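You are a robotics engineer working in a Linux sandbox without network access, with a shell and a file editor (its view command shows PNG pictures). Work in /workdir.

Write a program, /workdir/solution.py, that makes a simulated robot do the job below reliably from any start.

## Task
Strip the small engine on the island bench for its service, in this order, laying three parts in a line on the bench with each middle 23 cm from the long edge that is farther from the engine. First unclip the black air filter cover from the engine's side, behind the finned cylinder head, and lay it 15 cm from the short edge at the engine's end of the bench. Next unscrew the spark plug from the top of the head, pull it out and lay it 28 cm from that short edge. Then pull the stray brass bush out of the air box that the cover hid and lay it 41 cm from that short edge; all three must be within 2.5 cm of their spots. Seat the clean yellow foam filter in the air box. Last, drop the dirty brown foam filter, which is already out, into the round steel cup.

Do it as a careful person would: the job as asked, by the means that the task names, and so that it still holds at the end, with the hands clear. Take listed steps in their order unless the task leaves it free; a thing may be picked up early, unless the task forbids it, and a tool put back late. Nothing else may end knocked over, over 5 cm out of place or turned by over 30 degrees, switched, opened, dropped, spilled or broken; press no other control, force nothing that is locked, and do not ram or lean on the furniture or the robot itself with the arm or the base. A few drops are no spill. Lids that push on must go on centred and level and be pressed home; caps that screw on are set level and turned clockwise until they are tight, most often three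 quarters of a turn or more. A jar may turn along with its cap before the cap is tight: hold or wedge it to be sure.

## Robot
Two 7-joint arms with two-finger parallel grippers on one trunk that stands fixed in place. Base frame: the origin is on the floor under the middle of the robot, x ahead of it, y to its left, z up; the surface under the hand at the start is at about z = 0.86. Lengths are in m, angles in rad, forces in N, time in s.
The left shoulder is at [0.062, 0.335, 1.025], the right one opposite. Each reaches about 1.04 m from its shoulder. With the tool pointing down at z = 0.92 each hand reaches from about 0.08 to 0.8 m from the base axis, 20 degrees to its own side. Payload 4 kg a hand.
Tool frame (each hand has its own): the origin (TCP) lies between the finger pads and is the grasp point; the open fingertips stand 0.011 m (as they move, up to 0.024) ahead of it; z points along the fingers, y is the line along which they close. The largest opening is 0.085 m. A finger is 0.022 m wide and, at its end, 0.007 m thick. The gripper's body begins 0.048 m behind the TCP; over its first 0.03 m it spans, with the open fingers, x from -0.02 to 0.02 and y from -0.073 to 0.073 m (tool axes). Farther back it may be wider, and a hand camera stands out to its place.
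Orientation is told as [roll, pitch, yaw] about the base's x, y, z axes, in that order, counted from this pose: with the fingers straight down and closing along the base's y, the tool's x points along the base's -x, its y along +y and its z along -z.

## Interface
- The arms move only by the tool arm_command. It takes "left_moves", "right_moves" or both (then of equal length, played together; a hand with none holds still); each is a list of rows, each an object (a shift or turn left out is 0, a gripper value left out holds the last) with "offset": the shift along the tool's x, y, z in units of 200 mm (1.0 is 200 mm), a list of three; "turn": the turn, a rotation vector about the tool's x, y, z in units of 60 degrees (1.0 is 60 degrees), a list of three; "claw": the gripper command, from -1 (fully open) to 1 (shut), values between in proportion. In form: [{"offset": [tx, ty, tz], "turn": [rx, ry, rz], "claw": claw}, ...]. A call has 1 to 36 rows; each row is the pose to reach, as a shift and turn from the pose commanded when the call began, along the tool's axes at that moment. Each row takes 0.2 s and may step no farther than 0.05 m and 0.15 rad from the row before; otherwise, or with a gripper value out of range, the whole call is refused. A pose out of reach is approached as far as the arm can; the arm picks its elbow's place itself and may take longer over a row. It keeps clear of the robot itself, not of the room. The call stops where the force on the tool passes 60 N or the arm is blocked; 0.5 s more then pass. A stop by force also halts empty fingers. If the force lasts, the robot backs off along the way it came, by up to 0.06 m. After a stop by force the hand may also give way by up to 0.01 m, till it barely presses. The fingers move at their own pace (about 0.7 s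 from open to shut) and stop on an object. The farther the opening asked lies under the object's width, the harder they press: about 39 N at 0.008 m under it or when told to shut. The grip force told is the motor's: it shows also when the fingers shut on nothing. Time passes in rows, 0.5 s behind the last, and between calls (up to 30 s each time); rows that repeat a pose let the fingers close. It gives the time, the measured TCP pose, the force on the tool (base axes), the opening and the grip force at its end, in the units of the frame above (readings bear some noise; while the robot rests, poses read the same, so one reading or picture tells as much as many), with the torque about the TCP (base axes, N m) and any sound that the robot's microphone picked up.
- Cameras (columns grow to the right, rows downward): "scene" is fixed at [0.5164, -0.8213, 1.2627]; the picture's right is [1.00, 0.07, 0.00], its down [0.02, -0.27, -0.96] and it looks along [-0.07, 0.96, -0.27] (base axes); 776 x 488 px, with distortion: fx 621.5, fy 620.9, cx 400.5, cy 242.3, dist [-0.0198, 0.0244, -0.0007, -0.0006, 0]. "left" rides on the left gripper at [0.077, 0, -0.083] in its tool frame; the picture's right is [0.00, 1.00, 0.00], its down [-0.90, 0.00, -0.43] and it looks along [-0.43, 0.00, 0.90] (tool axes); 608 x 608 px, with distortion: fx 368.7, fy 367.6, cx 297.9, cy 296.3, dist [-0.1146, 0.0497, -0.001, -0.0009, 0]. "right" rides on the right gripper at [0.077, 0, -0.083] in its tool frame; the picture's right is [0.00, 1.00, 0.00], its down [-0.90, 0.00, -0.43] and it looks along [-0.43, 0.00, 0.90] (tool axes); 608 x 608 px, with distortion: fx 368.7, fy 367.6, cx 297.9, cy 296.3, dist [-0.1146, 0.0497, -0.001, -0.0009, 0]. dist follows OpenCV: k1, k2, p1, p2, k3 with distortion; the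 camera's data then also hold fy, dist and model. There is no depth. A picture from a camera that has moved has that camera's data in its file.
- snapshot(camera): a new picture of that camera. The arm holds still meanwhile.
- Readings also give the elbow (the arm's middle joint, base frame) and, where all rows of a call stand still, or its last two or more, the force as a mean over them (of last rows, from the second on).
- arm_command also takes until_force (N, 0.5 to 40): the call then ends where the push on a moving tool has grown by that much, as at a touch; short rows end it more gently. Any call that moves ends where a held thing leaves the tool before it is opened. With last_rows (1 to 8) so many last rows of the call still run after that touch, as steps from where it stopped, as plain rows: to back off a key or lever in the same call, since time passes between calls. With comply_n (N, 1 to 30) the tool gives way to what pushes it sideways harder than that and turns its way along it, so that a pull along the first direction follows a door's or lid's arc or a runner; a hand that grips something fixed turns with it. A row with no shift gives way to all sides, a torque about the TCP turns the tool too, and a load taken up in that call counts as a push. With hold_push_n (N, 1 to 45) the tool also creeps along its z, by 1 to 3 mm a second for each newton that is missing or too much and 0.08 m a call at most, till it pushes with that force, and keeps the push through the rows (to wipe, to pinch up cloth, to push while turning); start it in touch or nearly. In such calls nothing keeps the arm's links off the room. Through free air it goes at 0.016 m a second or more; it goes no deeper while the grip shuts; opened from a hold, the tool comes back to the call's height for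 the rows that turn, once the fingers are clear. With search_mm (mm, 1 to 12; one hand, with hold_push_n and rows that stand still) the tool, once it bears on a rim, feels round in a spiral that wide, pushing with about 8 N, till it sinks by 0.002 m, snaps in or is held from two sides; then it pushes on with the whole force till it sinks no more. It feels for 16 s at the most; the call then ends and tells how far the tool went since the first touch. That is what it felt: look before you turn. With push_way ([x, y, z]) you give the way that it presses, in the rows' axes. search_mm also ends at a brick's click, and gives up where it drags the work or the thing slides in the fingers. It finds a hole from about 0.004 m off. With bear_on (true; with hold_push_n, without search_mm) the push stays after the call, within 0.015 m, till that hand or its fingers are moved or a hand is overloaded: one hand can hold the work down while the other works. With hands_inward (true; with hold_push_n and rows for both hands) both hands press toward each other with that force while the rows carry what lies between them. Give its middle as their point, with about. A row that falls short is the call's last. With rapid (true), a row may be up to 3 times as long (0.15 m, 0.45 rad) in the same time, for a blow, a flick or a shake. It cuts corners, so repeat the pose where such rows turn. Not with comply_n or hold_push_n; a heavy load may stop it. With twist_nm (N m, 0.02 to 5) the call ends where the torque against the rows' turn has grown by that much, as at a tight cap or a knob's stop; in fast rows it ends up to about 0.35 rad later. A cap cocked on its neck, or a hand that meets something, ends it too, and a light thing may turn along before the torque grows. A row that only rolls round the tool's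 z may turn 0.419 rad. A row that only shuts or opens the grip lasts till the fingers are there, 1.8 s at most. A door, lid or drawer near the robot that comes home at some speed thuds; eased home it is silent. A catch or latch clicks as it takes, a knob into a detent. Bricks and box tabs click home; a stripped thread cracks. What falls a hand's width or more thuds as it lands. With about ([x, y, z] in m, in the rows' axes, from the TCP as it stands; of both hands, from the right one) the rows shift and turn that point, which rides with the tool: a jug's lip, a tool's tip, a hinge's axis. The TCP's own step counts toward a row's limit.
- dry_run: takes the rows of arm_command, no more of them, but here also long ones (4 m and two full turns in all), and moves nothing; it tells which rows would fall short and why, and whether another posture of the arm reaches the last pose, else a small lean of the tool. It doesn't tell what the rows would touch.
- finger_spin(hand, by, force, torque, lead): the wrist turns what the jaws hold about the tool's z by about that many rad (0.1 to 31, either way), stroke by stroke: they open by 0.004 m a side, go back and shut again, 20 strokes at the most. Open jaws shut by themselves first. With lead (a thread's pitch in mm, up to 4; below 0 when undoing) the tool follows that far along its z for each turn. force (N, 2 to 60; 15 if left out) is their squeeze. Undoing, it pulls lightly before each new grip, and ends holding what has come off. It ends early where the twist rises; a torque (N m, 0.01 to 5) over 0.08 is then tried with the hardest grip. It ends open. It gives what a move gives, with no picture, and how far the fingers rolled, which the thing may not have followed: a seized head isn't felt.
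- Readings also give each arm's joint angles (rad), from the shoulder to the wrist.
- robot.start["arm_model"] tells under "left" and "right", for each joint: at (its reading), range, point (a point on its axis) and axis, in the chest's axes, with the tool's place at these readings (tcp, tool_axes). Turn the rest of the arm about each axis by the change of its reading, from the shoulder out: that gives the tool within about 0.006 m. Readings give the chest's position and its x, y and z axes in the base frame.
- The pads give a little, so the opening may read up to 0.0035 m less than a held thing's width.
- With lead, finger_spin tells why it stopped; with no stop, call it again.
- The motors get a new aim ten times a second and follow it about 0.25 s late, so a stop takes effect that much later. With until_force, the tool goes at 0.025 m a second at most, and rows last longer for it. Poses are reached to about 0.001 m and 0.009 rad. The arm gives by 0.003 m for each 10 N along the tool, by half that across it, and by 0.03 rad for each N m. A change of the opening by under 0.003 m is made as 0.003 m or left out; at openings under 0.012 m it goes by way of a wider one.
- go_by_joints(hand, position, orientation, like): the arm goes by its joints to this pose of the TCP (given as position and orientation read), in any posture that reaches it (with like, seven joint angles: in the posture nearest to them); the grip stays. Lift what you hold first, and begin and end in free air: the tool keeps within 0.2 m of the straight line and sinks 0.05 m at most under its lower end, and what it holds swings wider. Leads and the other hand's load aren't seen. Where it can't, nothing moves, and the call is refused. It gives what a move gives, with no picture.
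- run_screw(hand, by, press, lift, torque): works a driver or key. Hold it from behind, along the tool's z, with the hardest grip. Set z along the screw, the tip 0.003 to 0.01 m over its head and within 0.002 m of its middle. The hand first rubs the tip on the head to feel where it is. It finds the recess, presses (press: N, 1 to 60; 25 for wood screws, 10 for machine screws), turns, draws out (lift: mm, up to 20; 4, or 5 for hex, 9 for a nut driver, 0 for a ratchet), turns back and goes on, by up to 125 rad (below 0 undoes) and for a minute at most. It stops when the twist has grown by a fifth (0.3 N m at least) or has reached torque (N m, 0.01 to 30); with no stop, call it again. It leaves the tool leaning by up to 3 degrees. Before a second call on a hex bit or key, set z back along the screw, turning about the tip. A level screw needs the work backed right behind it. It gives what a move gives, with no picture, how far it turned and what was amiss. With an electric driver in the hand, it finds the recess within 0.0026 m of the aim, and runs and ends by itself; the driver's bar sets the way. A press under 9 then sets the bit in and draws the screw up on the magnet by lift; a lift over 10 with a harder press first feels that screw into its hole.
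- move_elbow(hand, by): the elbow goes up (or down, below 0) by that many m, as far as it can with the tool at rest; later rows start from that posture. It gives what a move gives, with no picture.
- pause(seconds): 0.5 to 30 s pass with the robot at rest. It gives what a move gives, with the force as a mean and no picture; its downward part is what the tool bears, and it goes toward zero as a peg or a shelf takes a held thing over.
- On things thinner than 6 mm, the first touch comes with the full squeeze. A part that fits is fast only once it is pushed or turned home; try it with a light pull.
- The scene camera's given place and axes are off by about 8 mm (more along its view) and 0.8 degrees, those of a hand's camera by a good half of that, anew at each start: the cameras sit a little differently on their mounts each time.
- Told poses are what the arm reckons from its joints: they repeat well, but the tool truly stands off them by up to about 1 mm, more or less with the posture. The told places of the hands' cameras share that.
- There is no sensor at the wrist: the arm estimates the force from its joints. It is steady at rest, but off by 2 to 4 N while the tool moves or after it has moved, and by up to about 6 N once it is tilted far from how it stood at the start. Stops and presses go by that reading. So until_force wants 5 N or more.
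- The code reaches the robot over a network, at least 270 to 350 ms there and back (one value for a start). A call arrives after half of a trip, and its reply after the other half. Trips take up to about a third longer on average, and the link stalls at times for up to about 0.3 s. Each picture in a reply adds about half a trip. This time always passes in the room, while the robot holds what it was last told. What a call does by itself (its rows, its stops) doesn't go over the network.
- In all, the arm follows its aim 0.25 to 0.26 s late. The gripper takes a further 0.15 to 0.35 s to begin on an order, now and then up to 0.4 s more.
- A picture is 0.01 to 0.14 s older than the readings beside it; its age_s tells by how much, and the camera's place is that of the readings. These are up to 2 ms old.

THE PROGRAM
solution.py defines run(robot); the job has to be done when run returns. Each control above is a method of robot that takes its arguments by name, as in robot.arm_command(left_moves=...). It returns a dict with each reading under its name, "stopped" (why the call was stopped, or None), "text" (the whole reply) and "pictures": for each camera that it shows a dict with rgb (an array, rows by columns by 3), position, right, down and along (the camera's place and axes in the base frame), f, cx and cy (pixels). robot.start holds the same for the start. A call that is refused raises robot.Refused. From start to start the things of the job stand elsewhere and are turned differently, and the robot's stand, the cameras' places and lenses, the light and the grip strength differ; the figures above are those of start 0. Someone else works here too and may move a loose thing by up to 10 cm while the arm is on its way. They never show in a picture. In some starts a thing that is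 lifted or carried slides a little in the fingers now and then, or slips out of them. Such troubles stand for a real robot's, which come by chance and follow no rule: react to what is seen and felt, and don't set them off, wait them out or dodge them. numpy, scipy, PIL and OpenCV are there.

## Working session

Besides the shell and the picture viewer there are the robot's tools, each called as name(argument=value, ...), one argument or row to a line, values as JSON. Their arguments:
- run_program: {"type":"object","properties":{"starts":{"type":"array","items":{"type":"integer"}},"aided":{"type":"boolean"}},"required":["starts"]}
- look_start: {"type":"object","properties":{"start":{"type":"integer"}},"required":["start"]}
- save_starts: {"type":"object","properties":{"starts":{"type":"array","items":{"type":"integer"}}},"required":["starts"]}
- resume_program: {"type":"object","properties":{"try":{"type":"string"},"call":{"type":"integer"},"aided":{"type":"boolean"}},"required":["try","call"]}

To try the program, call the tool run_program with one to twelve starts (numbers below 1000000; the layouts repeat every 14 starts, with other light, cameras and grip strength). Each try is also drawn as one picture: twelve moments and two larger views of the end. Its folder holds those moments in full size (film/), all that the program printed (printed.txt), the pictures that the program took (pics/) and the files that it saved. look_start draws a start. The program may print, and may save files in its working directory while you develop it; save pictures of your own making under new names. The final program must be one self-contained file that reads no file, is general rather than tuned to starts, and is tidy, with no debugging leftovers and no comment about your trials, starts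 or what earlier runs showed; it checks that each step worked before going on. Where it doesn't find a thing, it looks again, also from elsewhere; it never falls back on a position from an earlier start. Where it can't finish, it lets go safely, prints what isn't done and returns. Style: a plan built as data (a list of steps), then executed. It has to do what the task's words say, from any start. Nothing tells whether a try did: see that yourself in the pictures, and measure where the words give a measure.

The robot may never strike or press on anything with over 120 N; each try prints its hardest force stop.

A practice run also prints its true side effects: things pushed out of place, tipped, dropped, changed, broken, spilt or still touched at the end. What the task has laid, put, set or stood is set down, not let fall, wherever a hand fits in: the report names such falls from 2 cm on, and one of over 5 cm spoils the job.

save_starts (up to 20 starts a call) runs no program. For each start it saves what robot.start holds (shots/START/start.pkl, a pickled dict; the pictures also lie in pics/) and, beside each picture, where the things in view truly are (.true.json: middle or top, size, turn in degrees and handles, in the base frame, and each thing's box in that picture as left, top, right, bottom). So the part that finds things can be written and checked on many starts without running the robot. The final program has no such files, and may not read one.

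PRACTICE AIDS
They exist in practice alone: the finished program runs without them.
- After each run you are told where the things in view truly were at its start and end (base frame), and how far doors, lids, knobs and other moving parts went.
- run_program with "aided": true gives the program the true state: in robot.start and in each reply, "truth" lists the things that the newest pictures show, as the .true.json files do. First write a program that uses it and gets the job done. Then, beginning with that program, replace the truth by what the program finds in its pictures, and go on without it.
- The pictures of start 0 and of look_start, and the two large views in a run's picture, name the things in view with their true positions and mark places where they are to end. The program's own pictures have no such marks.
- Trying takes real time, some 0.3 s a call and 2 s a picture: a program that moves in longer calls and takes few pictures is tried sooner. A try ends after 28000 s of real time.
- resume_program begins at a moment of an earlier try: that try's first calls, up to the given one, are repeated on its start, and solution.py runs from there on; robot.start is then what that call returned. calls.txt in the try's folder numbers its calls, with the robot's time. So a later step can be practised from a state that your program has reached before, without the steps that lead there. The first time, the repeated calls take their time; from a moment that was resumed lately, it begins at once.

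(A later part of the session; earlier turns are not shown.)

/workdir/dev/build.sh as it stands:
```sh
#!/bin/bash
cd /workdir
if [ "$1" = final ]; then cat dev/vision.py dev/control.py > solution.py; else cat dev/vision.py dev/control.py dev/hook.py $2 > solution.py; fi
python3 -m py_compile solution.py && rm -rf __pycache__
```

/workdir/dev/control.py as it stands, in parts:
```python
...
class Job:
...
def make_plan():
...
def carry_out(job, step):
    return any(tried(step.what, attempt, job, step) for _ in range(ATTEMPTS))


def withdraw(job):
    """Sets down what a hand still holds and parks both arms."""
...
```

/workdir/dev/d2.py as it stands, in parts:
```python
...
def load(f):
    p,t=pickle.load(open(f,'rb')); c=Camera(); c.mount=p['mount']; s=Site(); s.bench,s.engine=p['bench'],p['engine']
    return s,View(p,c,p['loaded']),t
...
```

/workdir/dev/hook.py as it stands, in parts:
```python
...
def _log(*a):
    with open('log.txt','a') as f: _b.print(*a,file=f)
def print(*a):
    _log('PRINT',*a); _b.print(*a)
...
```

```bash
cd /workdir; cat dev/hook.py dev/s.sh dev/drops.py; ls runs | tail -50; ls runs/026_start221
```

```text
# ---- dev hook
import pickle as _pk, builtins as _b, time as _t
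def _log(*a):
    with open('log.txt','a') as f: _b.print(*a,file=f)
def print(*a):
    _log('PRINT',*a); _b.print(*a)
class _R:
    def __init__(s,r): s.r=r; s.start=r.start; s.Refused=r.Refused; s.n=0; s.job=None
    def __getattr__(s,name):
        def f(**k):
            import inspect
            who='/'.join(x.function for x in inspect.stack(0)[1:12][::-1] if x.function not in("run","_run","_run_code","tried","attempt","carry_out",'command','<listcomp>','<genexpr>','<module>'))
            o=getattr(s.r,name)(**k); s.n+=1
            if name=='snapshot':
                c=k['camera']; j=_J[0]; arm=getattr(j,c)
                p=dict(o['pictures'][c],cam=c,mount=arm.camera.mount,loaded=arm.load is not None,bench=j.site.bench,engine=j.site.engine,tcp=arm.aim,who=who)
                _pk.dump((p,o.get('truth')),open(f'{s.n:03d}_{c[0]}.pkl','wb'))
                _log(s.n,who,'SNAP',[(x['name'][:9],x.get('centre'),x.get('tilt')) for x in o.get('truth',[]) if any(w in x['name'] for w in('foam','cover','spark','bush','cup'))])
            else:
                h=k.get('hand') or ('left' if 'left_moves' in k else 'right')
                if len(k.get(h+'_moves',[]))>1 and getattr(_J[0],h).load is not None or o['stopped'] and 'left the tool' in o['stopped']: _log(s.n,'truth',[(x['name'][:9],x.get('centre'),x.get('tilt')) for x in o.get('truth',[]) if any(w in x['name'] for w in('foam','cover','spark','bush','cup'))])
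                _log(s.n,who,h[0],'t',o['time_s'],o[h+'_position'],o[h+'_orientation'],'F',o[h+'_force'],'gap',o[h+'_finger_gap'],o[h+'_grip_force'],'q',o[h+'_joint angles'],'E',o[h+'_elbow'],o['stopped'] or '',[l[:200] for l in o['text'].split('\n') if not l.startswith(('left_','right_','chest','time','left joints','right joints','stopped'))] or '')
            return o
        return f
_J=[]; _init=Job.__init__
def _i(self,robot): _init(self,robot); _J.append(self)
Job.__init__=_i
_run=run
def run(robot):
    _run(_R(robot)); j=_J[0]; _log('SITE',j.site.bench,j.site.engine,j.left.camera.mount,j.right.camera.mount)
#!/bin/bash
# s.sh run from to name  -- short log with the truth of one thing
python3 - "$@" <<'P'
import sys,re
run,a,b,name=sys.argv[1],int(sys.argv[2]),int(sys.argv[3]),sys.argv[4]; last=0
for l in open(f'/workdir/runs/{run}/log.txt'):
    w=l.split()
    if w[0].isdigit(): last=int(w[0])
    if not a<=last<=b: continue
    if w[0]=='PRINT': print('  PRINT',l.split(':')[-1].strip()[:80]); continue
    if 'SNAP' in l or w[1]=='truth':
        m=re.search(r"\('[^']*"+name+r"[^']*', (\[[^]]*\]), ([^)]*)\)",l); print('  ',w[0],'SNAP' if 'SNAP' in l else 'truth',m.groups() if m else '-'); continue
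    m=re.match(r'(\d+) (\S+) ([lr]) t ([\d.]+) (\[.*?\]) (\[.*?\]) F (\[.*?\]) gap (\S+) (\S+) q (\[.*?\]) E \[.*?\](.*)',l)
    if m:
        f=lambda s,n:' '.join(f'{x:.{n}f}' for x in eval(s))
        print(m[1],'/'.join(m[2].split('/')[-3:]),m[3],f(m[5],3),'|',f(m[6],2),'| F',f(m[7],0),'| g',m[8],m[9],('| q '+f(m[10],1)) if len(sys.argv)>5 else '',re.sub(r'stopped in row (\d+) \(\w+ hand\)',r'STOP\1',m[11]).strip()[:60])
P


# ---- dev: simulated drops
import random as _rd, sys as _sys
_travel=Job.travel; _D={}; _rng=_rd.Random()
def _drop_travel(self,arm,goal):
    thing=arm.load
    if not _rng.seeded: _rng.seed(str(arm.robot.start['right_position'])+str(arm.robot.start['pictures']['left']['rgb'][:3,:30].tolist())+_SALT); _rng.seeded=True
    if thing is not None and thing not in _D and (_sys._getframe(1).f_code.co_name!='look_at' or _rng.random()<0.6):
        _D[thing]=1; key={'air':'filter cover','spark':'spark','brass':'bush','clean':'new foam','dirty':'dirty'}[thing.name.split()[0]]
        pr,lo,hi=_P[key]
        if _rng.random()<pr:
            self.park(self.other(arm))
            path = [self.made_safe(arm,q) for q in np.linspace(arm.aim, goal, math.ceil(apart(arm.aim, goal) / 0.03) + 2)]
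            P=[arm.aim]
            for p in list(path)+[goal]:
                n=max(np.linalg.norm((p-P[-1])[:3])/0.04,(np.linalg.norm((p-P[-1])[3:5])+abs((p-P[-1])[5]))/0.14)
                P+=list(np.linspace(P[-1],p,math.ceil(n-1e-3)+1)[1:])
            k=int(_rng.uniform(lo,hi)*len(P)); part=(P+[P[-1]]*3)[1:k+4]; ax=axes_of(arm.aim); g=arm.told('finger_gap')
            rows=[{"offset": list((p[:3]-arm.aim[:3])@ax/0.2),"turn": list(Rotation.from_matrix(ax.T@axes_of(p)).as_rotvec()/(PI/3))} for p in part]
            rows[k]['claw']=1-2*min(OPEN,max(g+0.012,thing.width+0.014))/OPEN
            arm.command(rows[-36:]); arm.aim=arm.measured()
            arm.grip(thing.squeeze); o2=arm.robot.r.snapshot(camera='scene'); o=arm.robot.r.snapshot(camera=arm.side); arm.robot.n+=2
            tt=[(np.round(np.subtract(x['centre'],at(self.site.engine,0)),3).tolist(),x.get('tilt')) for x in o2.get('truth',[])+o.get('truth',[]) if key in x['name']][:1]
            print('DROP',key,f'{k}/{len(P)}','to',tt)
            arm.check_load()
    _travel(self,arm,goal)
_rng.seeded=False
Job.travel=_drop_travel
def _run(robot):
    job, plan = Job(robot), make_plan()
    for step in plan:
        if not carry_out(job,step): print('FAILED',step.what); tried('w',withdraw,job)
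    withdraw(job)
016_start131
016_start133
016_start137
016_start138
016_start139
016_start142
017_start131
018_start137
019_start138
020_start133
020_start138
020_start139
020_start140
020_start141
020_start143
021_start200
021_start201
021_start202
021_start203
021_start204
021_start205
021_start206
022_start207
022_start208
022_start209
022_start210
022_start211
022_start212
022_start213
023_start140
023_start143
023_start212
024_start131
024_start136
024_start138
024_start141
025_start214
025_start215
025_start216
025_start217
025_start218
025_start219
025_start220
026_start221
026_start222
026_start223
026_start224
026_start225
026_start226
026_start227
calls.txt
film
film.png
pics
printed.txt
solution.py
```

```bash
cd /workdir; sed -n 55,125p runs/026_start221/calls.txt | cut -c1-220; cat runs/026_start221/printed.txt | cut -c1-300; ls runs/026_start221/pics | head -80
```

```text
55 119.6 s arm_command
56 121.4 s arm_command
57 123.8 s arm_command
58 127.6 s arm_command
59 129.1 s arm_command
60 132.9 s arm_command
61 134.0 s arm_command
62 135.0 s arm_command
63 136.5 s arm_command
64 140.3 s arm_command
65 141.8 s arm_command
66 145.6 s arm_command
67 146.7 s arm_command
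68 147.7 s arm_command
69 149.2 s arm_command
70 153.2 s arm_command
71 156.6 s arm_command
72 158.1 s arm_command
73 159.9 s arm_command
74 161.4 s arm_command
75 162.4 s arm_command
76 166.5 s arm_command
77 168.6 s arm_command
78 168.9 s snapshot
79 171.2 s arm_command
80 171.5 s snapshot
81 174.5 s arm_command
82 174.8 s snapshot
83 178.9 s arm_command
84 179.3 s snapshot
85 181.4 s arm_command
86 182.7 s arm_command
87 183.9 s arm_command
88 186.0 s arm_command
89 189.4 s arm_command
90 191.3 s arm_command
91 191.6 s snapshot
92 196.3 s arm_command
93 196.7 s snapshot
94 198.8 s arm_command
95 200.3 s arm_command
96 202.2 s arm_command
97 205.6 s arm_command
98 207.3 s arm_command
99 207.6 s snapshot
100 212.3 s arm_command
101 212.7 s snapshot
102 214.8 s arm_command
103 216.1 s arm_command
104 217.5 s arm_command
105 219.5 s arm_command
106 222.8 s arm_command
107 224.4 s arm_command
108 224.8 s snapshot
109 229.5 s arm_command
110 229.8 s snapshot
111 234.3 s arm_command
112 234.7 s snapshot
113 236.6 s arm_command
114 239.7 s arm_command
115 242.3 s arm_command
116 244.6 s arm_command
117 248.0 s arm_command
118 249.7 s arm_command
119 250.0 s snapshot
120 254.7 s arm_command
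121 255.1 s snapshot
122 257.1 s arm_command
123 258.4 s arm_command
124 260.8 s arm_command
125 266.7 s arm_command
unscrew the spark plug and lay it on its spot: the spark plug slipped out of the fingers
unscrew the spark plug and lay it on its spot: something is in the hand's way
unscrew the spark plug and lay it on its spot: the left arm did not arrive: stopped in row 2 (left hand): the force on the tool passed its limit at 60 N (the readings are from after the stop); the commanded pose is now the measured one
unscrew the spark plug and lay it on its spot: something is in the hand's way
unscrew the spark plug and lay it on its spot: something is in the hand's way
The job is done.
000_left.json
000_left.png
000_right.json
000_right.png
000_scene.json
000_scene.png
001_right.json
001_right.png
008_right.json
008_right.png
011_right.json
011_right.png
015_left.json
015_left.png
017_left.json
017_left.png
020_left.json
020_left.png
024_left.json
024_left.png
027_left.json
027_left.png
049_left.json
049_left.png
102_left.json
102_left.png
104_left.json
104_left.png
106_left.json
106_left.png
109_left.json
109_left.png
117_left.json
117_left.png
119_left.json
119_left.png
126_left.json
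126_left.png
129_left.json
129_left.png
137_left.json
137_left.png
139_left.json
139_left.png
141_left.json
141_left.png
150_left.json
150_left.png
152_left.json
152_left.png
168_left.json
168_left.png
170_left.json
170_left.png
187_left.json
187_left.png
189_left.json
189_left.png
191_left.json
191_left.png
197_left.json
197_left.png
211_left.json
211_left.png
215_right.json
215_right.png
217_right.json
217_right.png
220_right.json
220_right.png
222_right.json
222_right.png
227_right.json
227_right.png
229_right.json
229_right.png
231_right.json
231_right.png
243_right.json
243_right.png
```

View /workdir/runs/026_start221/film.png

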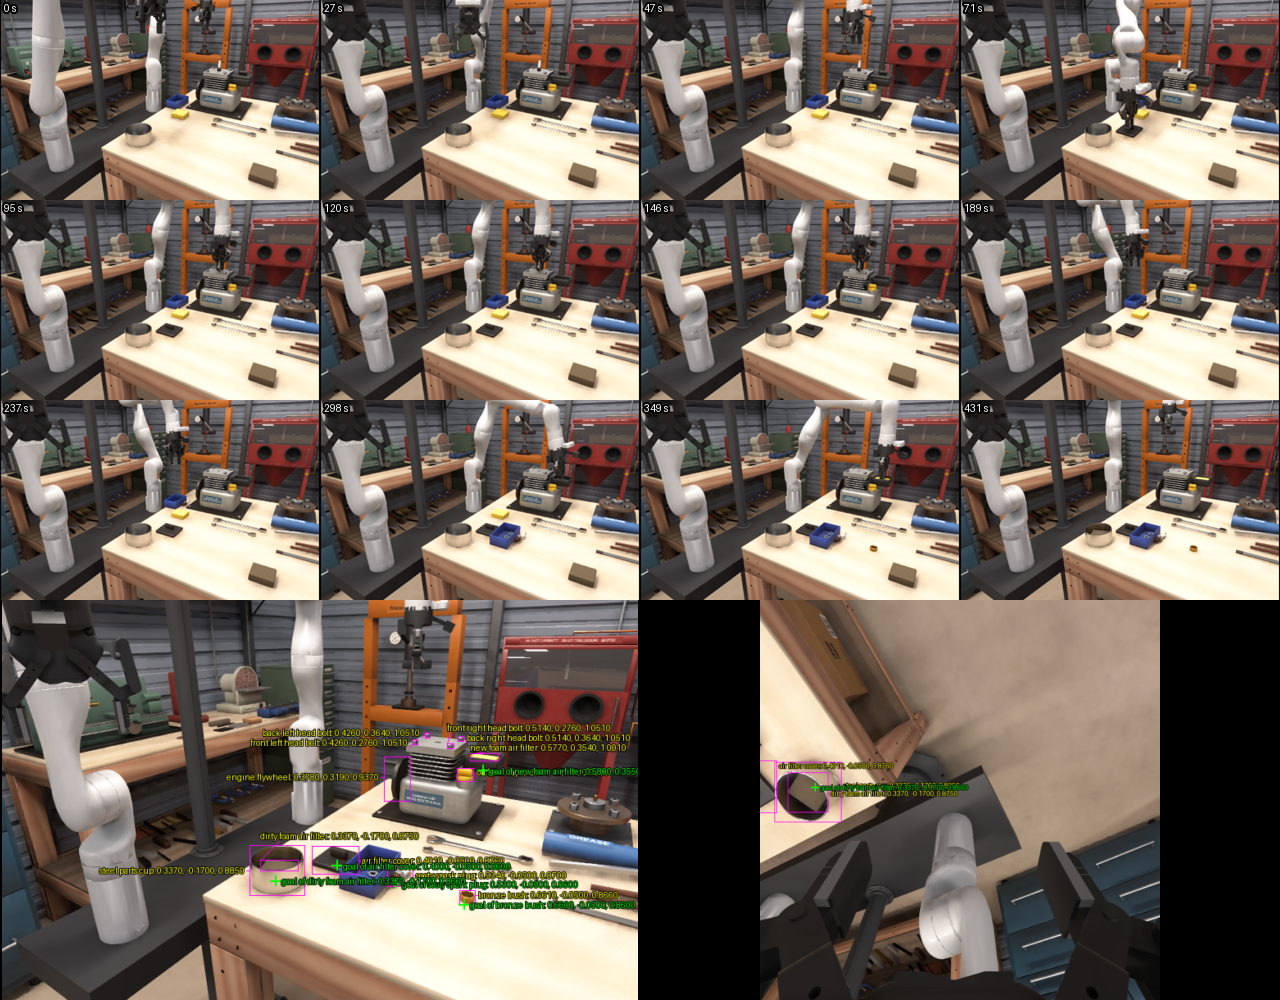

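```bash
cd /workdir; python3 -c "
from PIL import Image
ns=['102','104','106','109','139','152']
im=Image.new('RGB',(608*3,608*2))
for i,n in enumerate(ns): im.paste(Image.open(f'runs/026_start221/pics/{n}_left.png'),(608*(i%3),608*(i//3)))
im.resize((1500,1000)).save('z.png')"
```

```text
(no output)
```

View /workdir/z.png

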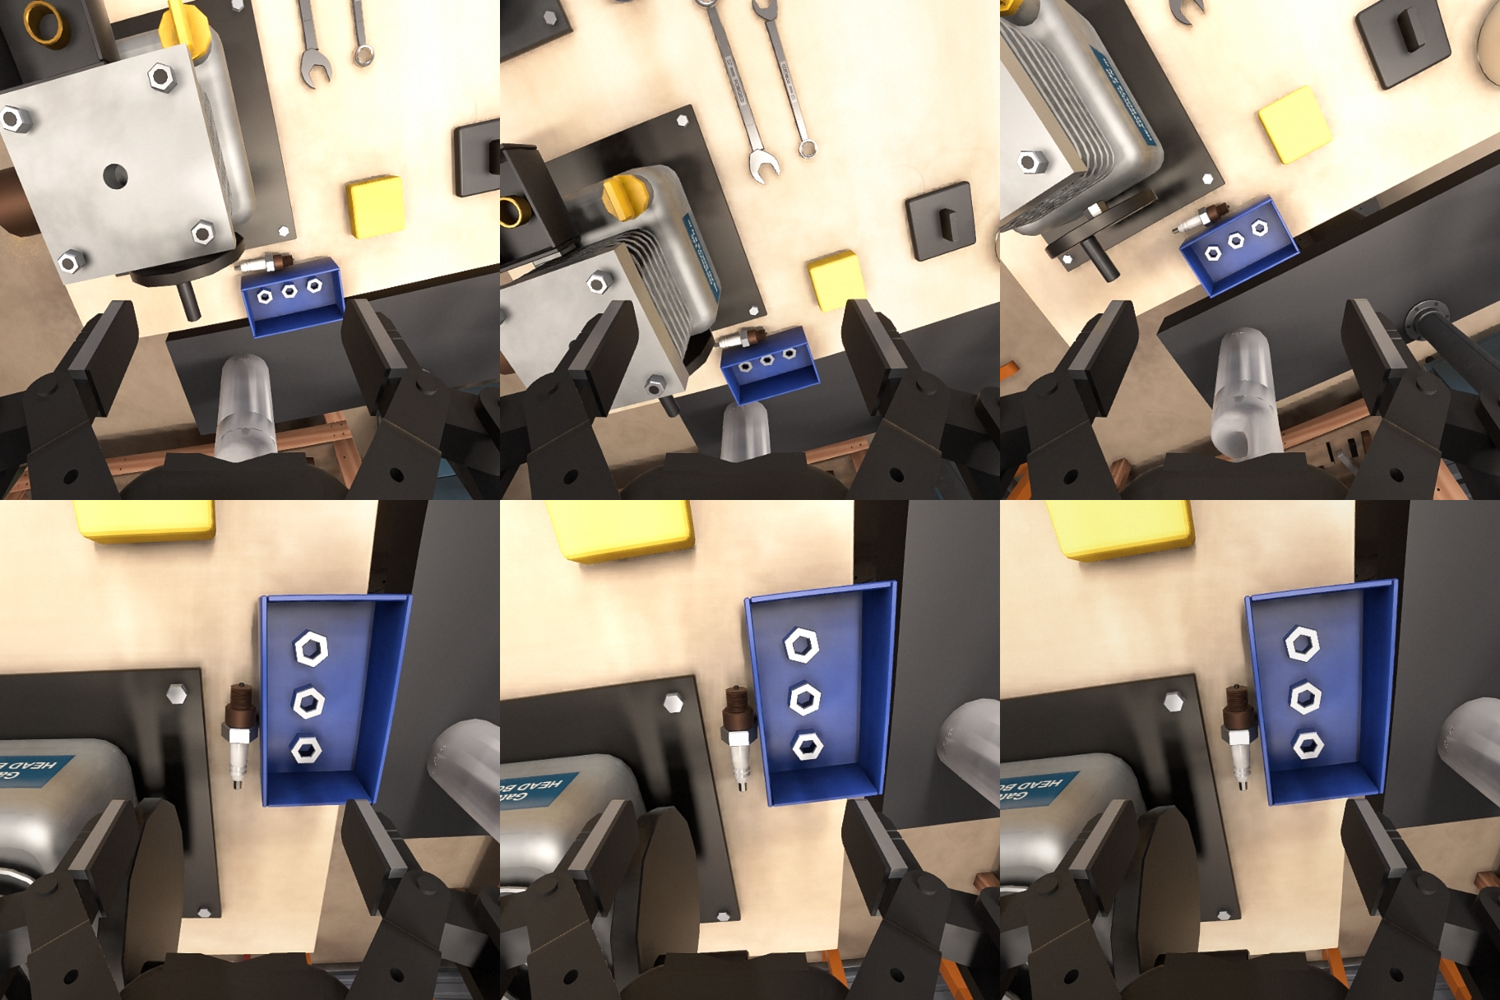

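```bash
cd /workdir; grep -l "slipped" runs/*/printed.txt | while read f; do d=$(dirname $f); echo "== $d: $(grep -c DROP $f) drops | $(grep -v DROP $f | sed 's/.*: //' | cut -c1-60 | tr '\n' ';' | cut -c1-260)"; done; ls runs | wc -l; cat /tmp/extra.py 2>/dev/null | head -20; ls /tmp/*.py
```

```text
== runs/008_start104: 0 drops | it slipped out of the fingers;not right yet;not right yet;The job is done.;
== runs/009_start110: 4 drops | it slipped out of the fingers;it slipped out of the fingers;the fingers missed the brass bush;FAILED pull out the brass bush and lay it on its spot;it slipped out of the fingers;it slipped out of the fingers;something is in the hand's way;FAILED drop the dirty
== runs/009_start111: 3 drops | it slipped out of the fingers;it slipped out of the fingers;it slipped out of the fingers;something is in the hand's way;FAILED drop the dirty filter into the steel cup;
== runs/009_start112: 3 drops | it slipped out of the fingers;the fingers missed the spark plug;FAILED unscrew the spark plug and lay it on its spot;it slipped out of the fingers;it slipped out of the fingers;something is in the hand's way;FAILED drop the dirty filter into the steel cup;
== runs/009_start113: 3 drops | it slipped out of the fingers;it slipped out of the fingers;it slipped out of the fingers;something is in the hand's way;FAILED drop the dirty filter into the steel cup;
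== runs/009_start114: 5 drops | it slipped out of the fingers;it slipped out of the fingers;the fingers missed the spark plug;FAILED unscrew the spark plug and lay it on its spot;it slipped out of the fingers;something is in the hand's way;FAILED pull out the brass bush and lay it on its spo
== runs/009_start115: 4 drops | it slipped out of the fingers;it slipped out of the fingers;it slipped out of the fingers;not right yet;FAILED seat the clean filter in the air box;it slipped out of the fingers;something is in the hand's way;FAILED drop the dirty filter into the steel cup;
== runs/010_start116: 5 drops | the air filter cover slipped out of the fingers;the spark plug slipped out of the fingers;the brass bush slipped out of the fingers;the clean filter slipped out of the fingers;the dirty filter slipped out of the fingers;
== runs/010_start117: 4 drops | the air filter cover slipped out of the fingers;the brass bush slipped out of the fingers;the bush is not to be seen in the air box;the bush is not to be seen in the air box;FAILED pull out the brass bush and lay it on its spot;the clean filter slipped out of 
== runs/010_start118: 4 drops | the air filter cover slipped out of the fingers;the fingers missed the air filter cover;the brass bush slipped out of the fingers;the brass bush slipped out of the fingers;out of reach;FAILED pull out the brass bush and lay it on its spot;the clean filter slip
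== runs/010_start119: 5 drops | the air filter cover slipped out of the fingers;the spark plug slipped out of the fingers;the brass bush slipped out of the fingers;the clean filter slipped out of the fingers;the dirty filter slipped out of the fingers;
== runs/011_start121: 0 drops | the brass bush slipped out of the fingers;the held thing left the tool; the commanded pose is now the ;The job is done.;
== runs/011_start122: 0 drops | the spark plug slipped out of the fingers;the arm was blocked (upper arm on something outside); the co;the arm was blocked (upper arm on something outside); the co;the arm was blocked (upper arm on something outside); the co;the arm was blocked (upper arm on s
== runs/014_start136: 0 drops | the spark plug slipped out of the fingers;the spark plug slipped out of the fingers;The job is done.;
== runs/016_start131: 0 drops | the spark plug slipped out of the fingers;something is in the hand's way;something is in the hand's way;something is in the hand's way;something is in the hand's way;something is in the hand's way;unscrew the spark plug and lay it on its spot; pull out the ;
== runs/016_start133: 0 drops | the steel cup was not found;the steel cup was not found;the steel cup was not found;the dirty filter slipped out of the fingers;the dirty filter was not found;the dirty filter was not found;drop the dirty filter into the steel cup;
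== runs/016_start137: 0 drops | the brass bush slipped out of the fingers;The job is done.;
== runs/016_start142: 0 drops | the air filter cover slipped out of the fingers;not right yet;the bush lies too near to the air box's wall;The job is done.;
== runs/017_start131: 0 drops | the spark plug slipped out of the fingers;the fingers missed the spark plug;the fingers missed the spark plug;the fingers missed the spark plug;the fingers missed the spark plug;the fingers missed the spark plug;False;
== runs/018_start137: 0 drops | H 0.023 SETBACK the spark plug slipped out of the fingers;out of reach;H 0.0 SETBACK the spark plug slipped out of the fingers;H 0.023 SETBACK the spark plug slipped out of the fingers;the force on the tool passed its limit at 68 N (the readings;H 0.0 False 0.
== runs/022_start209: 0 drops | the air filter cover slipped out of the fingers;The job is done.;
== runs/025_start217: 0 drops | the brass bush slipped out of the fingers;The job is done.;
== runs/025_start220: 0 drops | the brass bush slipped out of the fingers;The job is done.;
== runs/026_start221: 0 drops | the spark plug slipped out of the fingers;something is in the hand's way;the force on the tool passed its limit at 60 N (the readings;something is in the hand's way;something is in the hand's way;The job is done.;
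== runs/026_start227: 0 drops | the brass bush slipped out of the fingers;The job is done.;
105

_dp=delivery_pose
def delivery_pose(arm, foot):
    return _dp(arm, foot+_OFF)
_pf=press_filter
def press_filter(arm,floor,heading):
    o=arm.robot.snapshot(camera='right'); print('before',[x['centre'] for x in o['truth'] if 'dirty' in x['name'] or 'cup' in x['name']])
    _pf(arm,floor,heading)
def _run(robot):
    job=Job(robot); plan=make_plan(); carry_out(job,plan[0]); print(carry_out(job,plan[-1])); withdraw(job)
_OFF=np.array([-0.007,0.003,0])
/tmp/cupt.py
/tmp/extra.py
/tmp/t.py
/tmp/x.py
```

```bash
cd /workdir; grep -h "DROP" runs/*/printed.txt | cut -c1-100 | sort | head -120; python3 -c "
import json
for x in json.load(open('shots/0/pics/000_scene.true.json')) if False else []: print(x)
"; ls shots | head -40; ls shots/0
```

```text
DROP air filter cover 10/22 from [0.015, -0.181, 1.101] to [([0.005, -0.184, 0.88], 5)]
DROP brass bush 0/21 from [0.105, 0.036, 1.099] to [([0.11, 0.041, 0.995], 0)]
DROP brass bush 4/21 from [0.122, -0.045, 1.131] to [([0.121, -0.145, 0.866], 0)]
DROP brass bush 8/21 from [0.143, -0.152, 1.131] to [([0.156, -0.199, 0.866], 0)]
DROP bush 0/21 to [([0.109, 0.036, 0.995], 0)]
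DROP bush 0/21 to [([0.11, 0.037, 0.995], 0)]
DROP bush 1/21 to [([0.096, 0.102, 0.881], 87)]
DROP bush 2/21 to [([0.241, -0.076, 0.866], 180)]
DROP clean filter 12/21 from [0.015, -0.057, 1.131] to [([0.016, -0.044, 1.063], None)]
DROP clean filter 15/20 from [0.093, 0.014, 1.131] to [([0.105, 0.033, 1.013], None)]
DROP clean filter 15/20 from [0.093, 0.014, 1.131] to [([0.106, 0.035, 1.001], None)]
DROP clean filter 4/21 from [-0.085, -0.201, 1.054] to [([-0.049, -0.191, 0.872], None)]
DROP clean filter 7/20 from [-0.046, -0.155, 1.131] to [([-0.033, -0.154, 0.872], None)]
DROP clean filter 7/21 from [-0.051, -0.162, 1.131] to [([-0.047, -0.164, 0.872], None)]
DROP dirty 0/17 to [([0.298, -0.473, 0.872], None)]
DROP dirty 1/5 to [([0.141, -0.484, 0.896], None)]
DROP dirty 10/13 to [([0.034, -0.552, 0.872], None)]
DROP dirty 7/20 to [([0.103, -0.505, 0.872], None)]
DROP dirty filter 1/5 from [-0.113, -0.51, 1.011] to [([-0.08, -0.496, 0.892], None)]
DROP dirty filter 2/5 from [0.115, -0.509, 0.988] to [([0.134, -0.503, 0.888], None)]
DROP dirty filter 4/5 from [-0.041, -0.501, 0.965] to [([-0.043, -0.501, 0.875], None)]
DROP dirty filter 4/5 from [0.046, -0.536, 0.965] to [([0.044, -0.537, 0.891], None)]
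DROP dirty filter 4/5 from [0.191, -0.463, 0.965] to [([0.19, -0.466, 0.875], None)]
DROP dirty filter 4/5 from [0.191, -0.552, 0.965] to [([0.189, -0.55, 0.89], None)]
DROP filter cover 11/22 to [([0.001, -0.203, 0.879], 5)]
DROP filter cover 12/22 to [([-0.001, -0.211, 0.876], 0)]
DROP filter cover 13/22 to [([-0.005, -0.231, 0.876], 0)]
DROP filter cover 17/22 to [([-0.056, -0.337, 0.876], 0)]
DROP new foam 11/20 to [([0.181, -0.19, 0.878], None)]
DROP new foam 15/21 to [([0.115, 0.044, 1.026], None)]
DROP new foam 17/20 to [([0.106, 0.034, 1.001], None)]
DROP new foam 19/21 to [([0.107, 0.032, 1.001], None)]
DROP spark 12/31 to [([0.086, -0.293, 0.87], 90)]
DROP spark 25/31 to [([0.038, -0.328, 0.87], 90)]
DROP spark plug 0/31 from [-0.0, 0.0, 1.131] to [([-0.69, 0.581, 0.01], 90)]
DROP spark plug 20/31 from [0.044, -0.262, 0.98] to [([-0.045, -0.201, 0.87], 90)]
DROP spark plug 24/31 from [0.052, -0.318, 0.965] to [([-0.009, -0.373, 0.87], 90)]
DROP spark plug 27/31 from [0.059, -0.355, 0.965] to [([0.072, -0.294, 0.87], 90)]
DROP spark plug 3/31 from [0.007, -0.04, 1.131] to [([0.238, 0.063, 0.87], 90)]
DROP spark plug 9/31 from [0.02, -0.12, 1.131] to [([0.029, -0.277, 0.87], 90)]
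0
1
10
11
12
13
2
3
4
5
6
7
8
9
pics
start.pkl
```

```bash
cd /workdir; cp solution.py dev/solution_13of14.py; cp dev/control.py dev/control_v4.py; cp dev/vision.py dev/vision_v4.py; for r in 011_start122:spark 014_start136:spark 016_start131:spark 016_start137:bush 011_start121:bush 016_start142:cover 016_start133:dirty; do d=${r%:*}; n=$(grep -n "left the tool" runs/$d/log.txt | head -1 | cut -d: -f2 | cut -d' ' -f1); echo "== $d $n"; [ -n "$n" ] && dev/s.sh $d $((n-2)) $((n+3)) ${r#*:} | cut -c1-190; done
```

```text
== 011_start122 70
   68 truth -
   69 truth -
   70 truth -
  PRINT the spark plug slipped out of the fingers
   73 SNAP -
== 014_start136 73
71 remove_plug/seize/grip l 0.416 0.312 1.078 | -0.00 -0.70 1.05 | F 2 0 -1 | g 0.0209 41.9  
   72 truth -
72 remove_plug/rise/move l 0.416 0.312 1.101 | -0.01 -0.70 1.05 | F -0 1 -1 | g 0.0209 41.5  
   73 truth -
73 set_down/travel/move l 0.483 -0.046 0.935 | 0.00 0.62 1.41 | F -0 -0 0 | g 0.0 32.0  STOP19: the held thing left the tool; the commanded pose is 
  PRINT the spark plug slipped out of the fingers
74 back_off/move l 0.483 -0.045 0.966 | 0.00 0.62 1.41 | F -0 -0 -1 | g 0.0 31.7  
75 look_at/travel/move l 0.425 0.007 1.058 | 0.00 0.16 2.41 | F 0 0 1 | g 0.0 30.9  
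76 look_at/look/grip l 0.425 0.007 1.058 | 0.00 0.15 2.41 | F 0 -0 0 | g 0.0852 0.1  
== 016_start131 72
70 strip/remove_plug/move l 0.517 0.313 1.078 | 0.00 -0.70 1.04 | F 1 1 -1 | g 0.0365 0.1  
71 remove_plug/seize/grip l 0.516 0.312 1.077 | 0.00 -0.70 1.04 | F 2 1 -1 | g 0.0208 29.2  
   72 truth -
72 remove_plug/rise/move l 0.516 0.312 1.101 | 0.00 -0.70 1.04 | F 1 0 -2 | g 0.0 21.8  STOP5: the held thing left the tool; the commanded pose is n
  PRINT the spark plug slipped out of the fingers
73 back_off/move l 0.516 0.312 1.131 | 0.00 -0.70 1.04 | F 1 0 -1 | g 0.0 21.2  
74 look_at/travel/move l 0.438 0.316 1.132 | -0.00 0.15 3.10 | F 1 1 0 | g 0.0 21.3  
75 look_at/look/grip l 0.438 0.316 1.131 | -0.00 0.15 3.09 | F 1 -0 -1 | g 0.0851 0.0  
== 016_start137 90
88 take/seize/grip l 0.574 0.355 1.018 | -0.01 0.26 3.13 | F 1 -1 -1 | g 0.0256 32.8  
   89 truth -
89 pull_bush/rise/move l 0.574 0.355 1.068 | -0.01 0.26 3.13 | F 0 1 -1 | g 0.0256 32.9  
   90 truth -
90 set_down/travel/move l 0.626 0.099 1.012 | -0.01 0.24 2.76 | F 0 1 0 | g 0.0 24.8  STOP14: the held thing left the tool; the commanded pose is 
  PRINT the brass bush slipped out of the fingers
91 look_at/travel/move l 0.553 0.129 1.079 | 0.00 0.15 2.75 | F 2 -2 -3 | g 0.0 25.1  
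92 look_at/look/grip l 0.554 0.129 1.080 | 0.00 0.15 2.75 | F 1 -1 -2 | g 0.0851 0.2  
   93 SNAP -
== 011_start121 88
   86 truth -
   87 truth -
   88 truth -
  PRINT the brass bush slipped out of the fingers
   89 truth -
  PRINT the held thing left the tool; the commanded pose is now the measured one
== 016_start142 
== 016_start133 
```

```bash
cd /workdir; dev/build.sh; python3 -c "
import json,glob
for f in sorted(glob.glob('shots/11/pics/*.true.json')):
    d=json.load(open(f)); print(f)
    for x in (d if isinstance(d,list) else d.get('things',d)): print('  ',{k:v for k,v in x.items() if k not in('box',)} if isinstance(x,dict) else x)
" | cut -c1-230 | head -60
```

```text
shots/11/pics/000_left.true.json
   {'name': 'air filter cover', 'centre': [0.58, 0.355, 1.036], 'size': [0.086, 0.082, 0.032], 'yaw': 0.0, 'tilt': 0, 'foot_top_z': [1.02, 1.052]}
   {'name': 'island bench top', 'top': [1.05, 0.12, 0.86], 'size': [1.56, 0.76], 'yaw': 0.0}
   {'name': 'sooty spark plug', 'centre': [0.47, 0.32, 1.067], 'size': [0.024, 0.021, 0.065], 'yaw': 0.0, 'tilt': 0, 'foot_top_z': [1.035, 1.1]}
   {'name': 'new foam air filter', 'centre': [0.37, 0.1, 0.872], 'corners': [[0.339, 0.07, 0.873], [0.402, 0.07, 0.873], [0.402, 0.129, 0.873], [0.339, 0.129, 0.873]], 'top_z': 0.884}
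   {'name': 'engine air box', 'top': [0.58, 0.355, 0.989], 'size': [0.074, 0.07], 'yaw': 0.0}
   {'name': 'dirty foam air filter', 'centre': [0.77, -0.15, 0.872], 'corners': [[0.738, -0.18, 0.873], [0.801, -0.18, 0.873], [0.801, -0.121, 0.873], [0.738, -0.121, 0.873]], 'top_z': 0.884}
   {'name': 'steel parts cup', 'centre': [0.337, -0.17, 0.885], 'size': [0.1, 0.1, 0.05], 'yaw': -11.0, 'tilt': 0, 'foot_top_z': [0.86, 0.91]}
   {'name': 'back left head bolt', 'centre': [0.426, 0.364, 1.051], 'moves': 'turns', 'axis': [0.0, 0.0, -1.0], 'pivot': [0.426, 0.364, 1.046], 'now': 240.0, 'shut_open': [0.0, 240.0]}
   {'name': 'back right head bolt', 'centre': [0.514, 0.364, 1.051], 'moves': 'turns', 'axis': [0.0, 0.0, -1.0], 'pivot': [0.514, 0.364, 1.046], 'now': 240.0, 'shut_open': [0.0, 240.0]}
   {'name': 'front left head bolt', 'centre': [0.426, 0.276, 1.051], 'moves': 'turns', 'axis': [0.0, 0.0, -1.0], 'pivot': [0.426, 0.276, 1.046], 'now': 150.0, 'shut_open': [0.0, 240.0]}
   {'name': 'engine flywheel', 'centre': [0.378, 0.32, 0.937], 'handles': [[0.349, 0.32, 0.978]], 'moves': 'turns', 'axis': [1.0, 0.0, 0.0], 'pivot': [0.39, 0.32, 0.935], 'now': 0.0, 'shut_open': [0.0, 360.0]}
shots/11/pics/000_right.true.json
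   {'name': 'air filter cover', 'centre': [0.58, 0.355, 1.036], 'size': [0.086, 0.082, 0.032], 'yaw': 0.0, 'tilt': 0, 'foot_top_z': [1.02, 1.052]}
   {'name': 'island bench top', 'top': [1.05, 0.12, 0.86], 'size': [1.56, 0.76], 'yaw': 0.0}
   {'name': 'sooty spark plug', 'centre': [0.47, 0.32, 1.067], 'size': [0.024, 0.021, 0.065], 'yaw': 0.0, 'tilt': 0, 'foot_top_z': [1.035, 1.1]}
   {'name': 'new foam air filter', 'centre': [0.37, 0.1, 0.872], 'corners': [[0.339, 0.07, 0.873], [0.402, 0.07, 0.873], [0.402, 0.129, 0.873], [0.339, 0.129, 0.873]], 'top_z': 0.884}
   {'name': 'engine air box', 'top': [0.58, 0.355, 0.989], 'size': [0.074, 0.07], 'yaw': 0.0}
   {'name': 'dirty foam air filter', 'centre': [0.77, -0.15, 0.872], 'corners': [[0.738, -0.18, 0.873], [0.801, -0.18, 0.873], [0.801, -0.121, 0.873], [0.738, -0.121, 0.873]], 'top_z': 0.884}
   {'name': 'steel parts cup', 'centre': [0.337, -0.17, 0.885], 'size': [0.1, 0.1, 0.05], 'yaw': -11.0, 'tilt': 0, 'foot_top_z': [0.86, 0.91]}
   {'name': 'back left head bolt', 'centre': [0.426, 0.364, 1.051], 'moves': 'turns', 'axis': [0.0, 0.0, -1.0], 'pivot': [0.426, 0.364, 1.046], 'now': 240.0, 'shut_open': [0.0, 240.0]}
   {'name': 'back right head bolt', 'centre': [0.514, 0.364, 1.051], 'moves': 'turns', 'axis': [0.0, 0.0, -1.0], 'pivot': [0.514, 0.364, 1.046], 'now': 240.0, 'shut_open': [0.0, 240.0]}
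   {'name': 'front left head bolt', 'centre': [0.426, 0.276, 1.051], 'moves': 'turns', 'axis': [0.0, 0.0, -1.0], 'pivot': [0.426, 0.276, 1.046], 'now': 150.0, 'shut_open': [0.0, 240.0]}
   {'name': 'engine flywheel', 'centre': [0.378, 0.32, 0.937], 'handles': [[0.349, 0.32, 0.978]], 'moves': 'turns', 'axis': [1.0, 0.0, 0.0], 'pivot': [0.39, 0.32, 0.935], 'now': 0.0, 'shut_open': [0.0, 360.0]}
shots/11/pics/000_scene.true.json
   {'name': 'air filter cover', 'centre': [0.58, 0.355, 1.036], 'size': [0.086, 0.082, 0.032], 'yaw': 0.0, 'tilt': 0, 'foot_top_z': [1.02, 1.052]}
   {'name': 'island bench top', 'top': [1.05, 0.12, 0.86], 'size': [1.56, 0.76], 'yaw': 0.0}
   {'name': 'sooty spark plug', 'centre': [0.47, 0.32, 1.067], 'size': [0.024, 0.021, 0.065], 'yaw': 0.0, 'tilt': 0, 'foot_top_z': [1.035, 1.1]}
   {'name': 'new foam air filter', 'centre': [0.37, 0.1, 0.872], 'corners': [[0.339, 0.07, 0.873], [0.402, 0.07, 0.873], [0.402, 0.129, 0.873], [0.339, 0.129, 0.873]], 'top_z': 0.884}
   {'name': 'engine air box', 'top': [0.58, 0.355, 0.989], 'size': [0.074, 0.07], 'yaw': 0.0}
   {'name': 'dirty foam air filter', 'centre': [0.77, -0.15, 0.872], 'corners': [[0.738, -0.18, 0.873], [0.801, -0.18, 0.873], [0.801, -0.121, 0.873], [0.738, -0.121, 0.873]], 'top_z': 0.884}
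   {'name': 'steel parts cup', 'centre': [0.337, -0.17, 0.885], 'size': [0.1, 0.1, 0.05], 'yaw': -11.0, 'tilt': 0, 'foot_top_z': [0.86, 0.91]}
   {'name': 'back left head bolt', 'centre': [0.426, 0.364, 1.051], 'moves': 'turns', 'axis': [0.0, 0.0, -1.0], 'pivot': [0.426, 0.364, 1.046], 'now': 240.0, 'shut_open': [0.0, 240.0]}
   {'name': 'back right head bolt', 'centre': [0.514, 0.364, 1.051], 'moves': 'turns', 'axis': [0.0, 0.0, -1.0], 'pivot': [0.514, 0.364, 1.046], 'now': 240.0, 'shut_open': [0.0, 240.0]}
   {'name': 'front left head bolt', 'centre': [0.426, 0.276, 1.051], 'moves': 'turns', 'axis': [0.0, 0.0, -1.0], 'pivot': [0.426, 0.276, 1.046], 'now': 150.0, 'shut_open': [0.0, 240.0]}
   {'name': 'engine flywheel', 'centre': [0.378, 0.32, 0.937], 'handles': [[0.349, 0.32, 0.978]], 'moves': 'turns', 'axis': [1.0, 0.0, 0.0], 'pivot': [0.39, 0.32, 0.935], 'now': 0.0, 'shut_open': [0.0, 360.0]}
```

run_program(
  starts=[221],
  aided=true,
)

```text
start 221: the program ran to its end; ended at 322 s after 163 calls; force stops 0; side effects: none; picture: runs/027_start221/film.png
truly, at the start (base frame, m): air filter cover middle [0.58, 0.355, 1.036], turned 0.0 degrees; island bench top top [1.05, 0.12, 0.86], turned 0.0 degrees; sooty spark plug middle [0.47, 0.32, 1.067], turned 0.0 degrees; new foam air filter middle [0.37, 0.1, 0.872]; engine air box top [0.58, 0.355, 0.989], turned 0.0 degrees; dirty foam air filter middle [0.77, -0.15, 0.872]; steel parts cup middle [0.337, -0.17, 0.885], turned -11.0 degrees; back left head bolt middle [0.426, 0.364, 1.051], turned to 240.0 degrees (shut 0.0, open 240.0); back right head bolt middle [0.514, 0.364, 1.051], turned to 240.0 degrees (shut 0.0, open 240.0); front left head bolt middle [0.426, 0.276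, 1.051], turned to 150.0 degrees (shut 0.0, open 240.0); engine flywheel middle [0.378, 0.32, 0.937], turned to 0.0 degrees (shut 0.0, open 360.0)
truly, at the end (base frame, m): air filter cover middle [0.402, -0.05, 0.876], turned 0.0 degrees; sooty spark plug middle [0.526, -0.046, 0.87], turned 174.0 degrees; bronze bush middle [0.661, -0.05, 0.866], turned 145.0 degrees; new foam air filter middle [0.58, 0.354, 1.001]; engine air box top [0.58, 0.355, 0.989], turned 0.0 degrees; dirty foam air filter middle [0.337, -0.17, 0.875]; steel parts cup middle [0.337, -0.17, 0.885], turned -11.0 degrees; back left head bolt middle [0.426, 0.364, 1.051], turned to 240.0 degrees (shut 0.0, open 240.0); back right head bolt middle [0.514, 0.364, 1.051], turned to 240.0 degrees (shut 0.0, open 240.0); front left head bolt middle [0.426, 0.276, 1.051], turned to 150.0 degrees (shut 0.0, open 240.0); front right head bolt middle [0.514, 0.276, 1.051], turned to 150.0 degrees (shut 0.0, open 240.0); engine flywheel middle [0.378, 0.32, 0.937], turned to 0.0 degrees (shut 0.0, open 360.0); oil filler cap middle [0.558, 0.265, 0.991], turned 0.0 degrees; nut bin middle [0.29, 0.22, 0.88], turned 180.0 degrees
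truly, parts that move: back left head bolt turns from 0 (shut) to 240 (open) degrees: 240 at the start, 240 to 240 on the way, 240 at the end; back right head bolt turns from 0 (shut) to 240 (open) degrees: 240 at the start, 240 to 240 on the way, 240 at the end; front left head bolt turns from 0 (shut) to 240 (open) degrees: 150 at the start, 150 to 150 on the way, 150 at the end; engine flywheel turns from 0 (shut) to 360 (open) degrees: 0 at the start, 0 to 0 on the way, 0 at the end; front right head bolt turns from 0 (shut) to 240 (open) degrees: 150 at the start, 150 to 150 on the way, 150 at the end; front left wheel nut turns from 0 (shut) to 240 (open) degrees: 150 at the start, 150 to 150 on the way, 150 at the end; back left wheel nut turns from 0 (shut) to 240 (open) degrees: 240 at the start, 240 to 240 on the way, 240 at the end; front right wheel nut turns from 0 (shut) to 240 (open) degrees: 240 at the start, 240 to 240 on the way, 240 at the end
The job is done.
```

```bash
cd /workdir; cat dev/drops.py > /tmp/d1.py; cat >> /tmp/d1.py <<'E'
_SALT='a'
_P={'filter cover':(1,0,0.35),'spark':(1,0.0,0.33),'bush':(1,0.0,0.35),'new foam':(0,0,0),'dirty':(0,0,0)}
def _run(robot):
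    job, plan = Job(robot), make_plan()
    for step in plan[:4]:
        if not carry_out(job,step): print('FAILED',step.what[:18]); tried('w',withdraw,job)
    withdraw(job)
def tried(what, action, *arguments):
    try: return action(*arguments)
    except (Setback, ValueError, cv2.error) as s:
        if 'slipped' in str(s): _log('PRINT',s)
        else: print(str(s)[-45:])
        return False
E
dev/build.sh dev /tmp/d1.py
```

```text
(no output)
```

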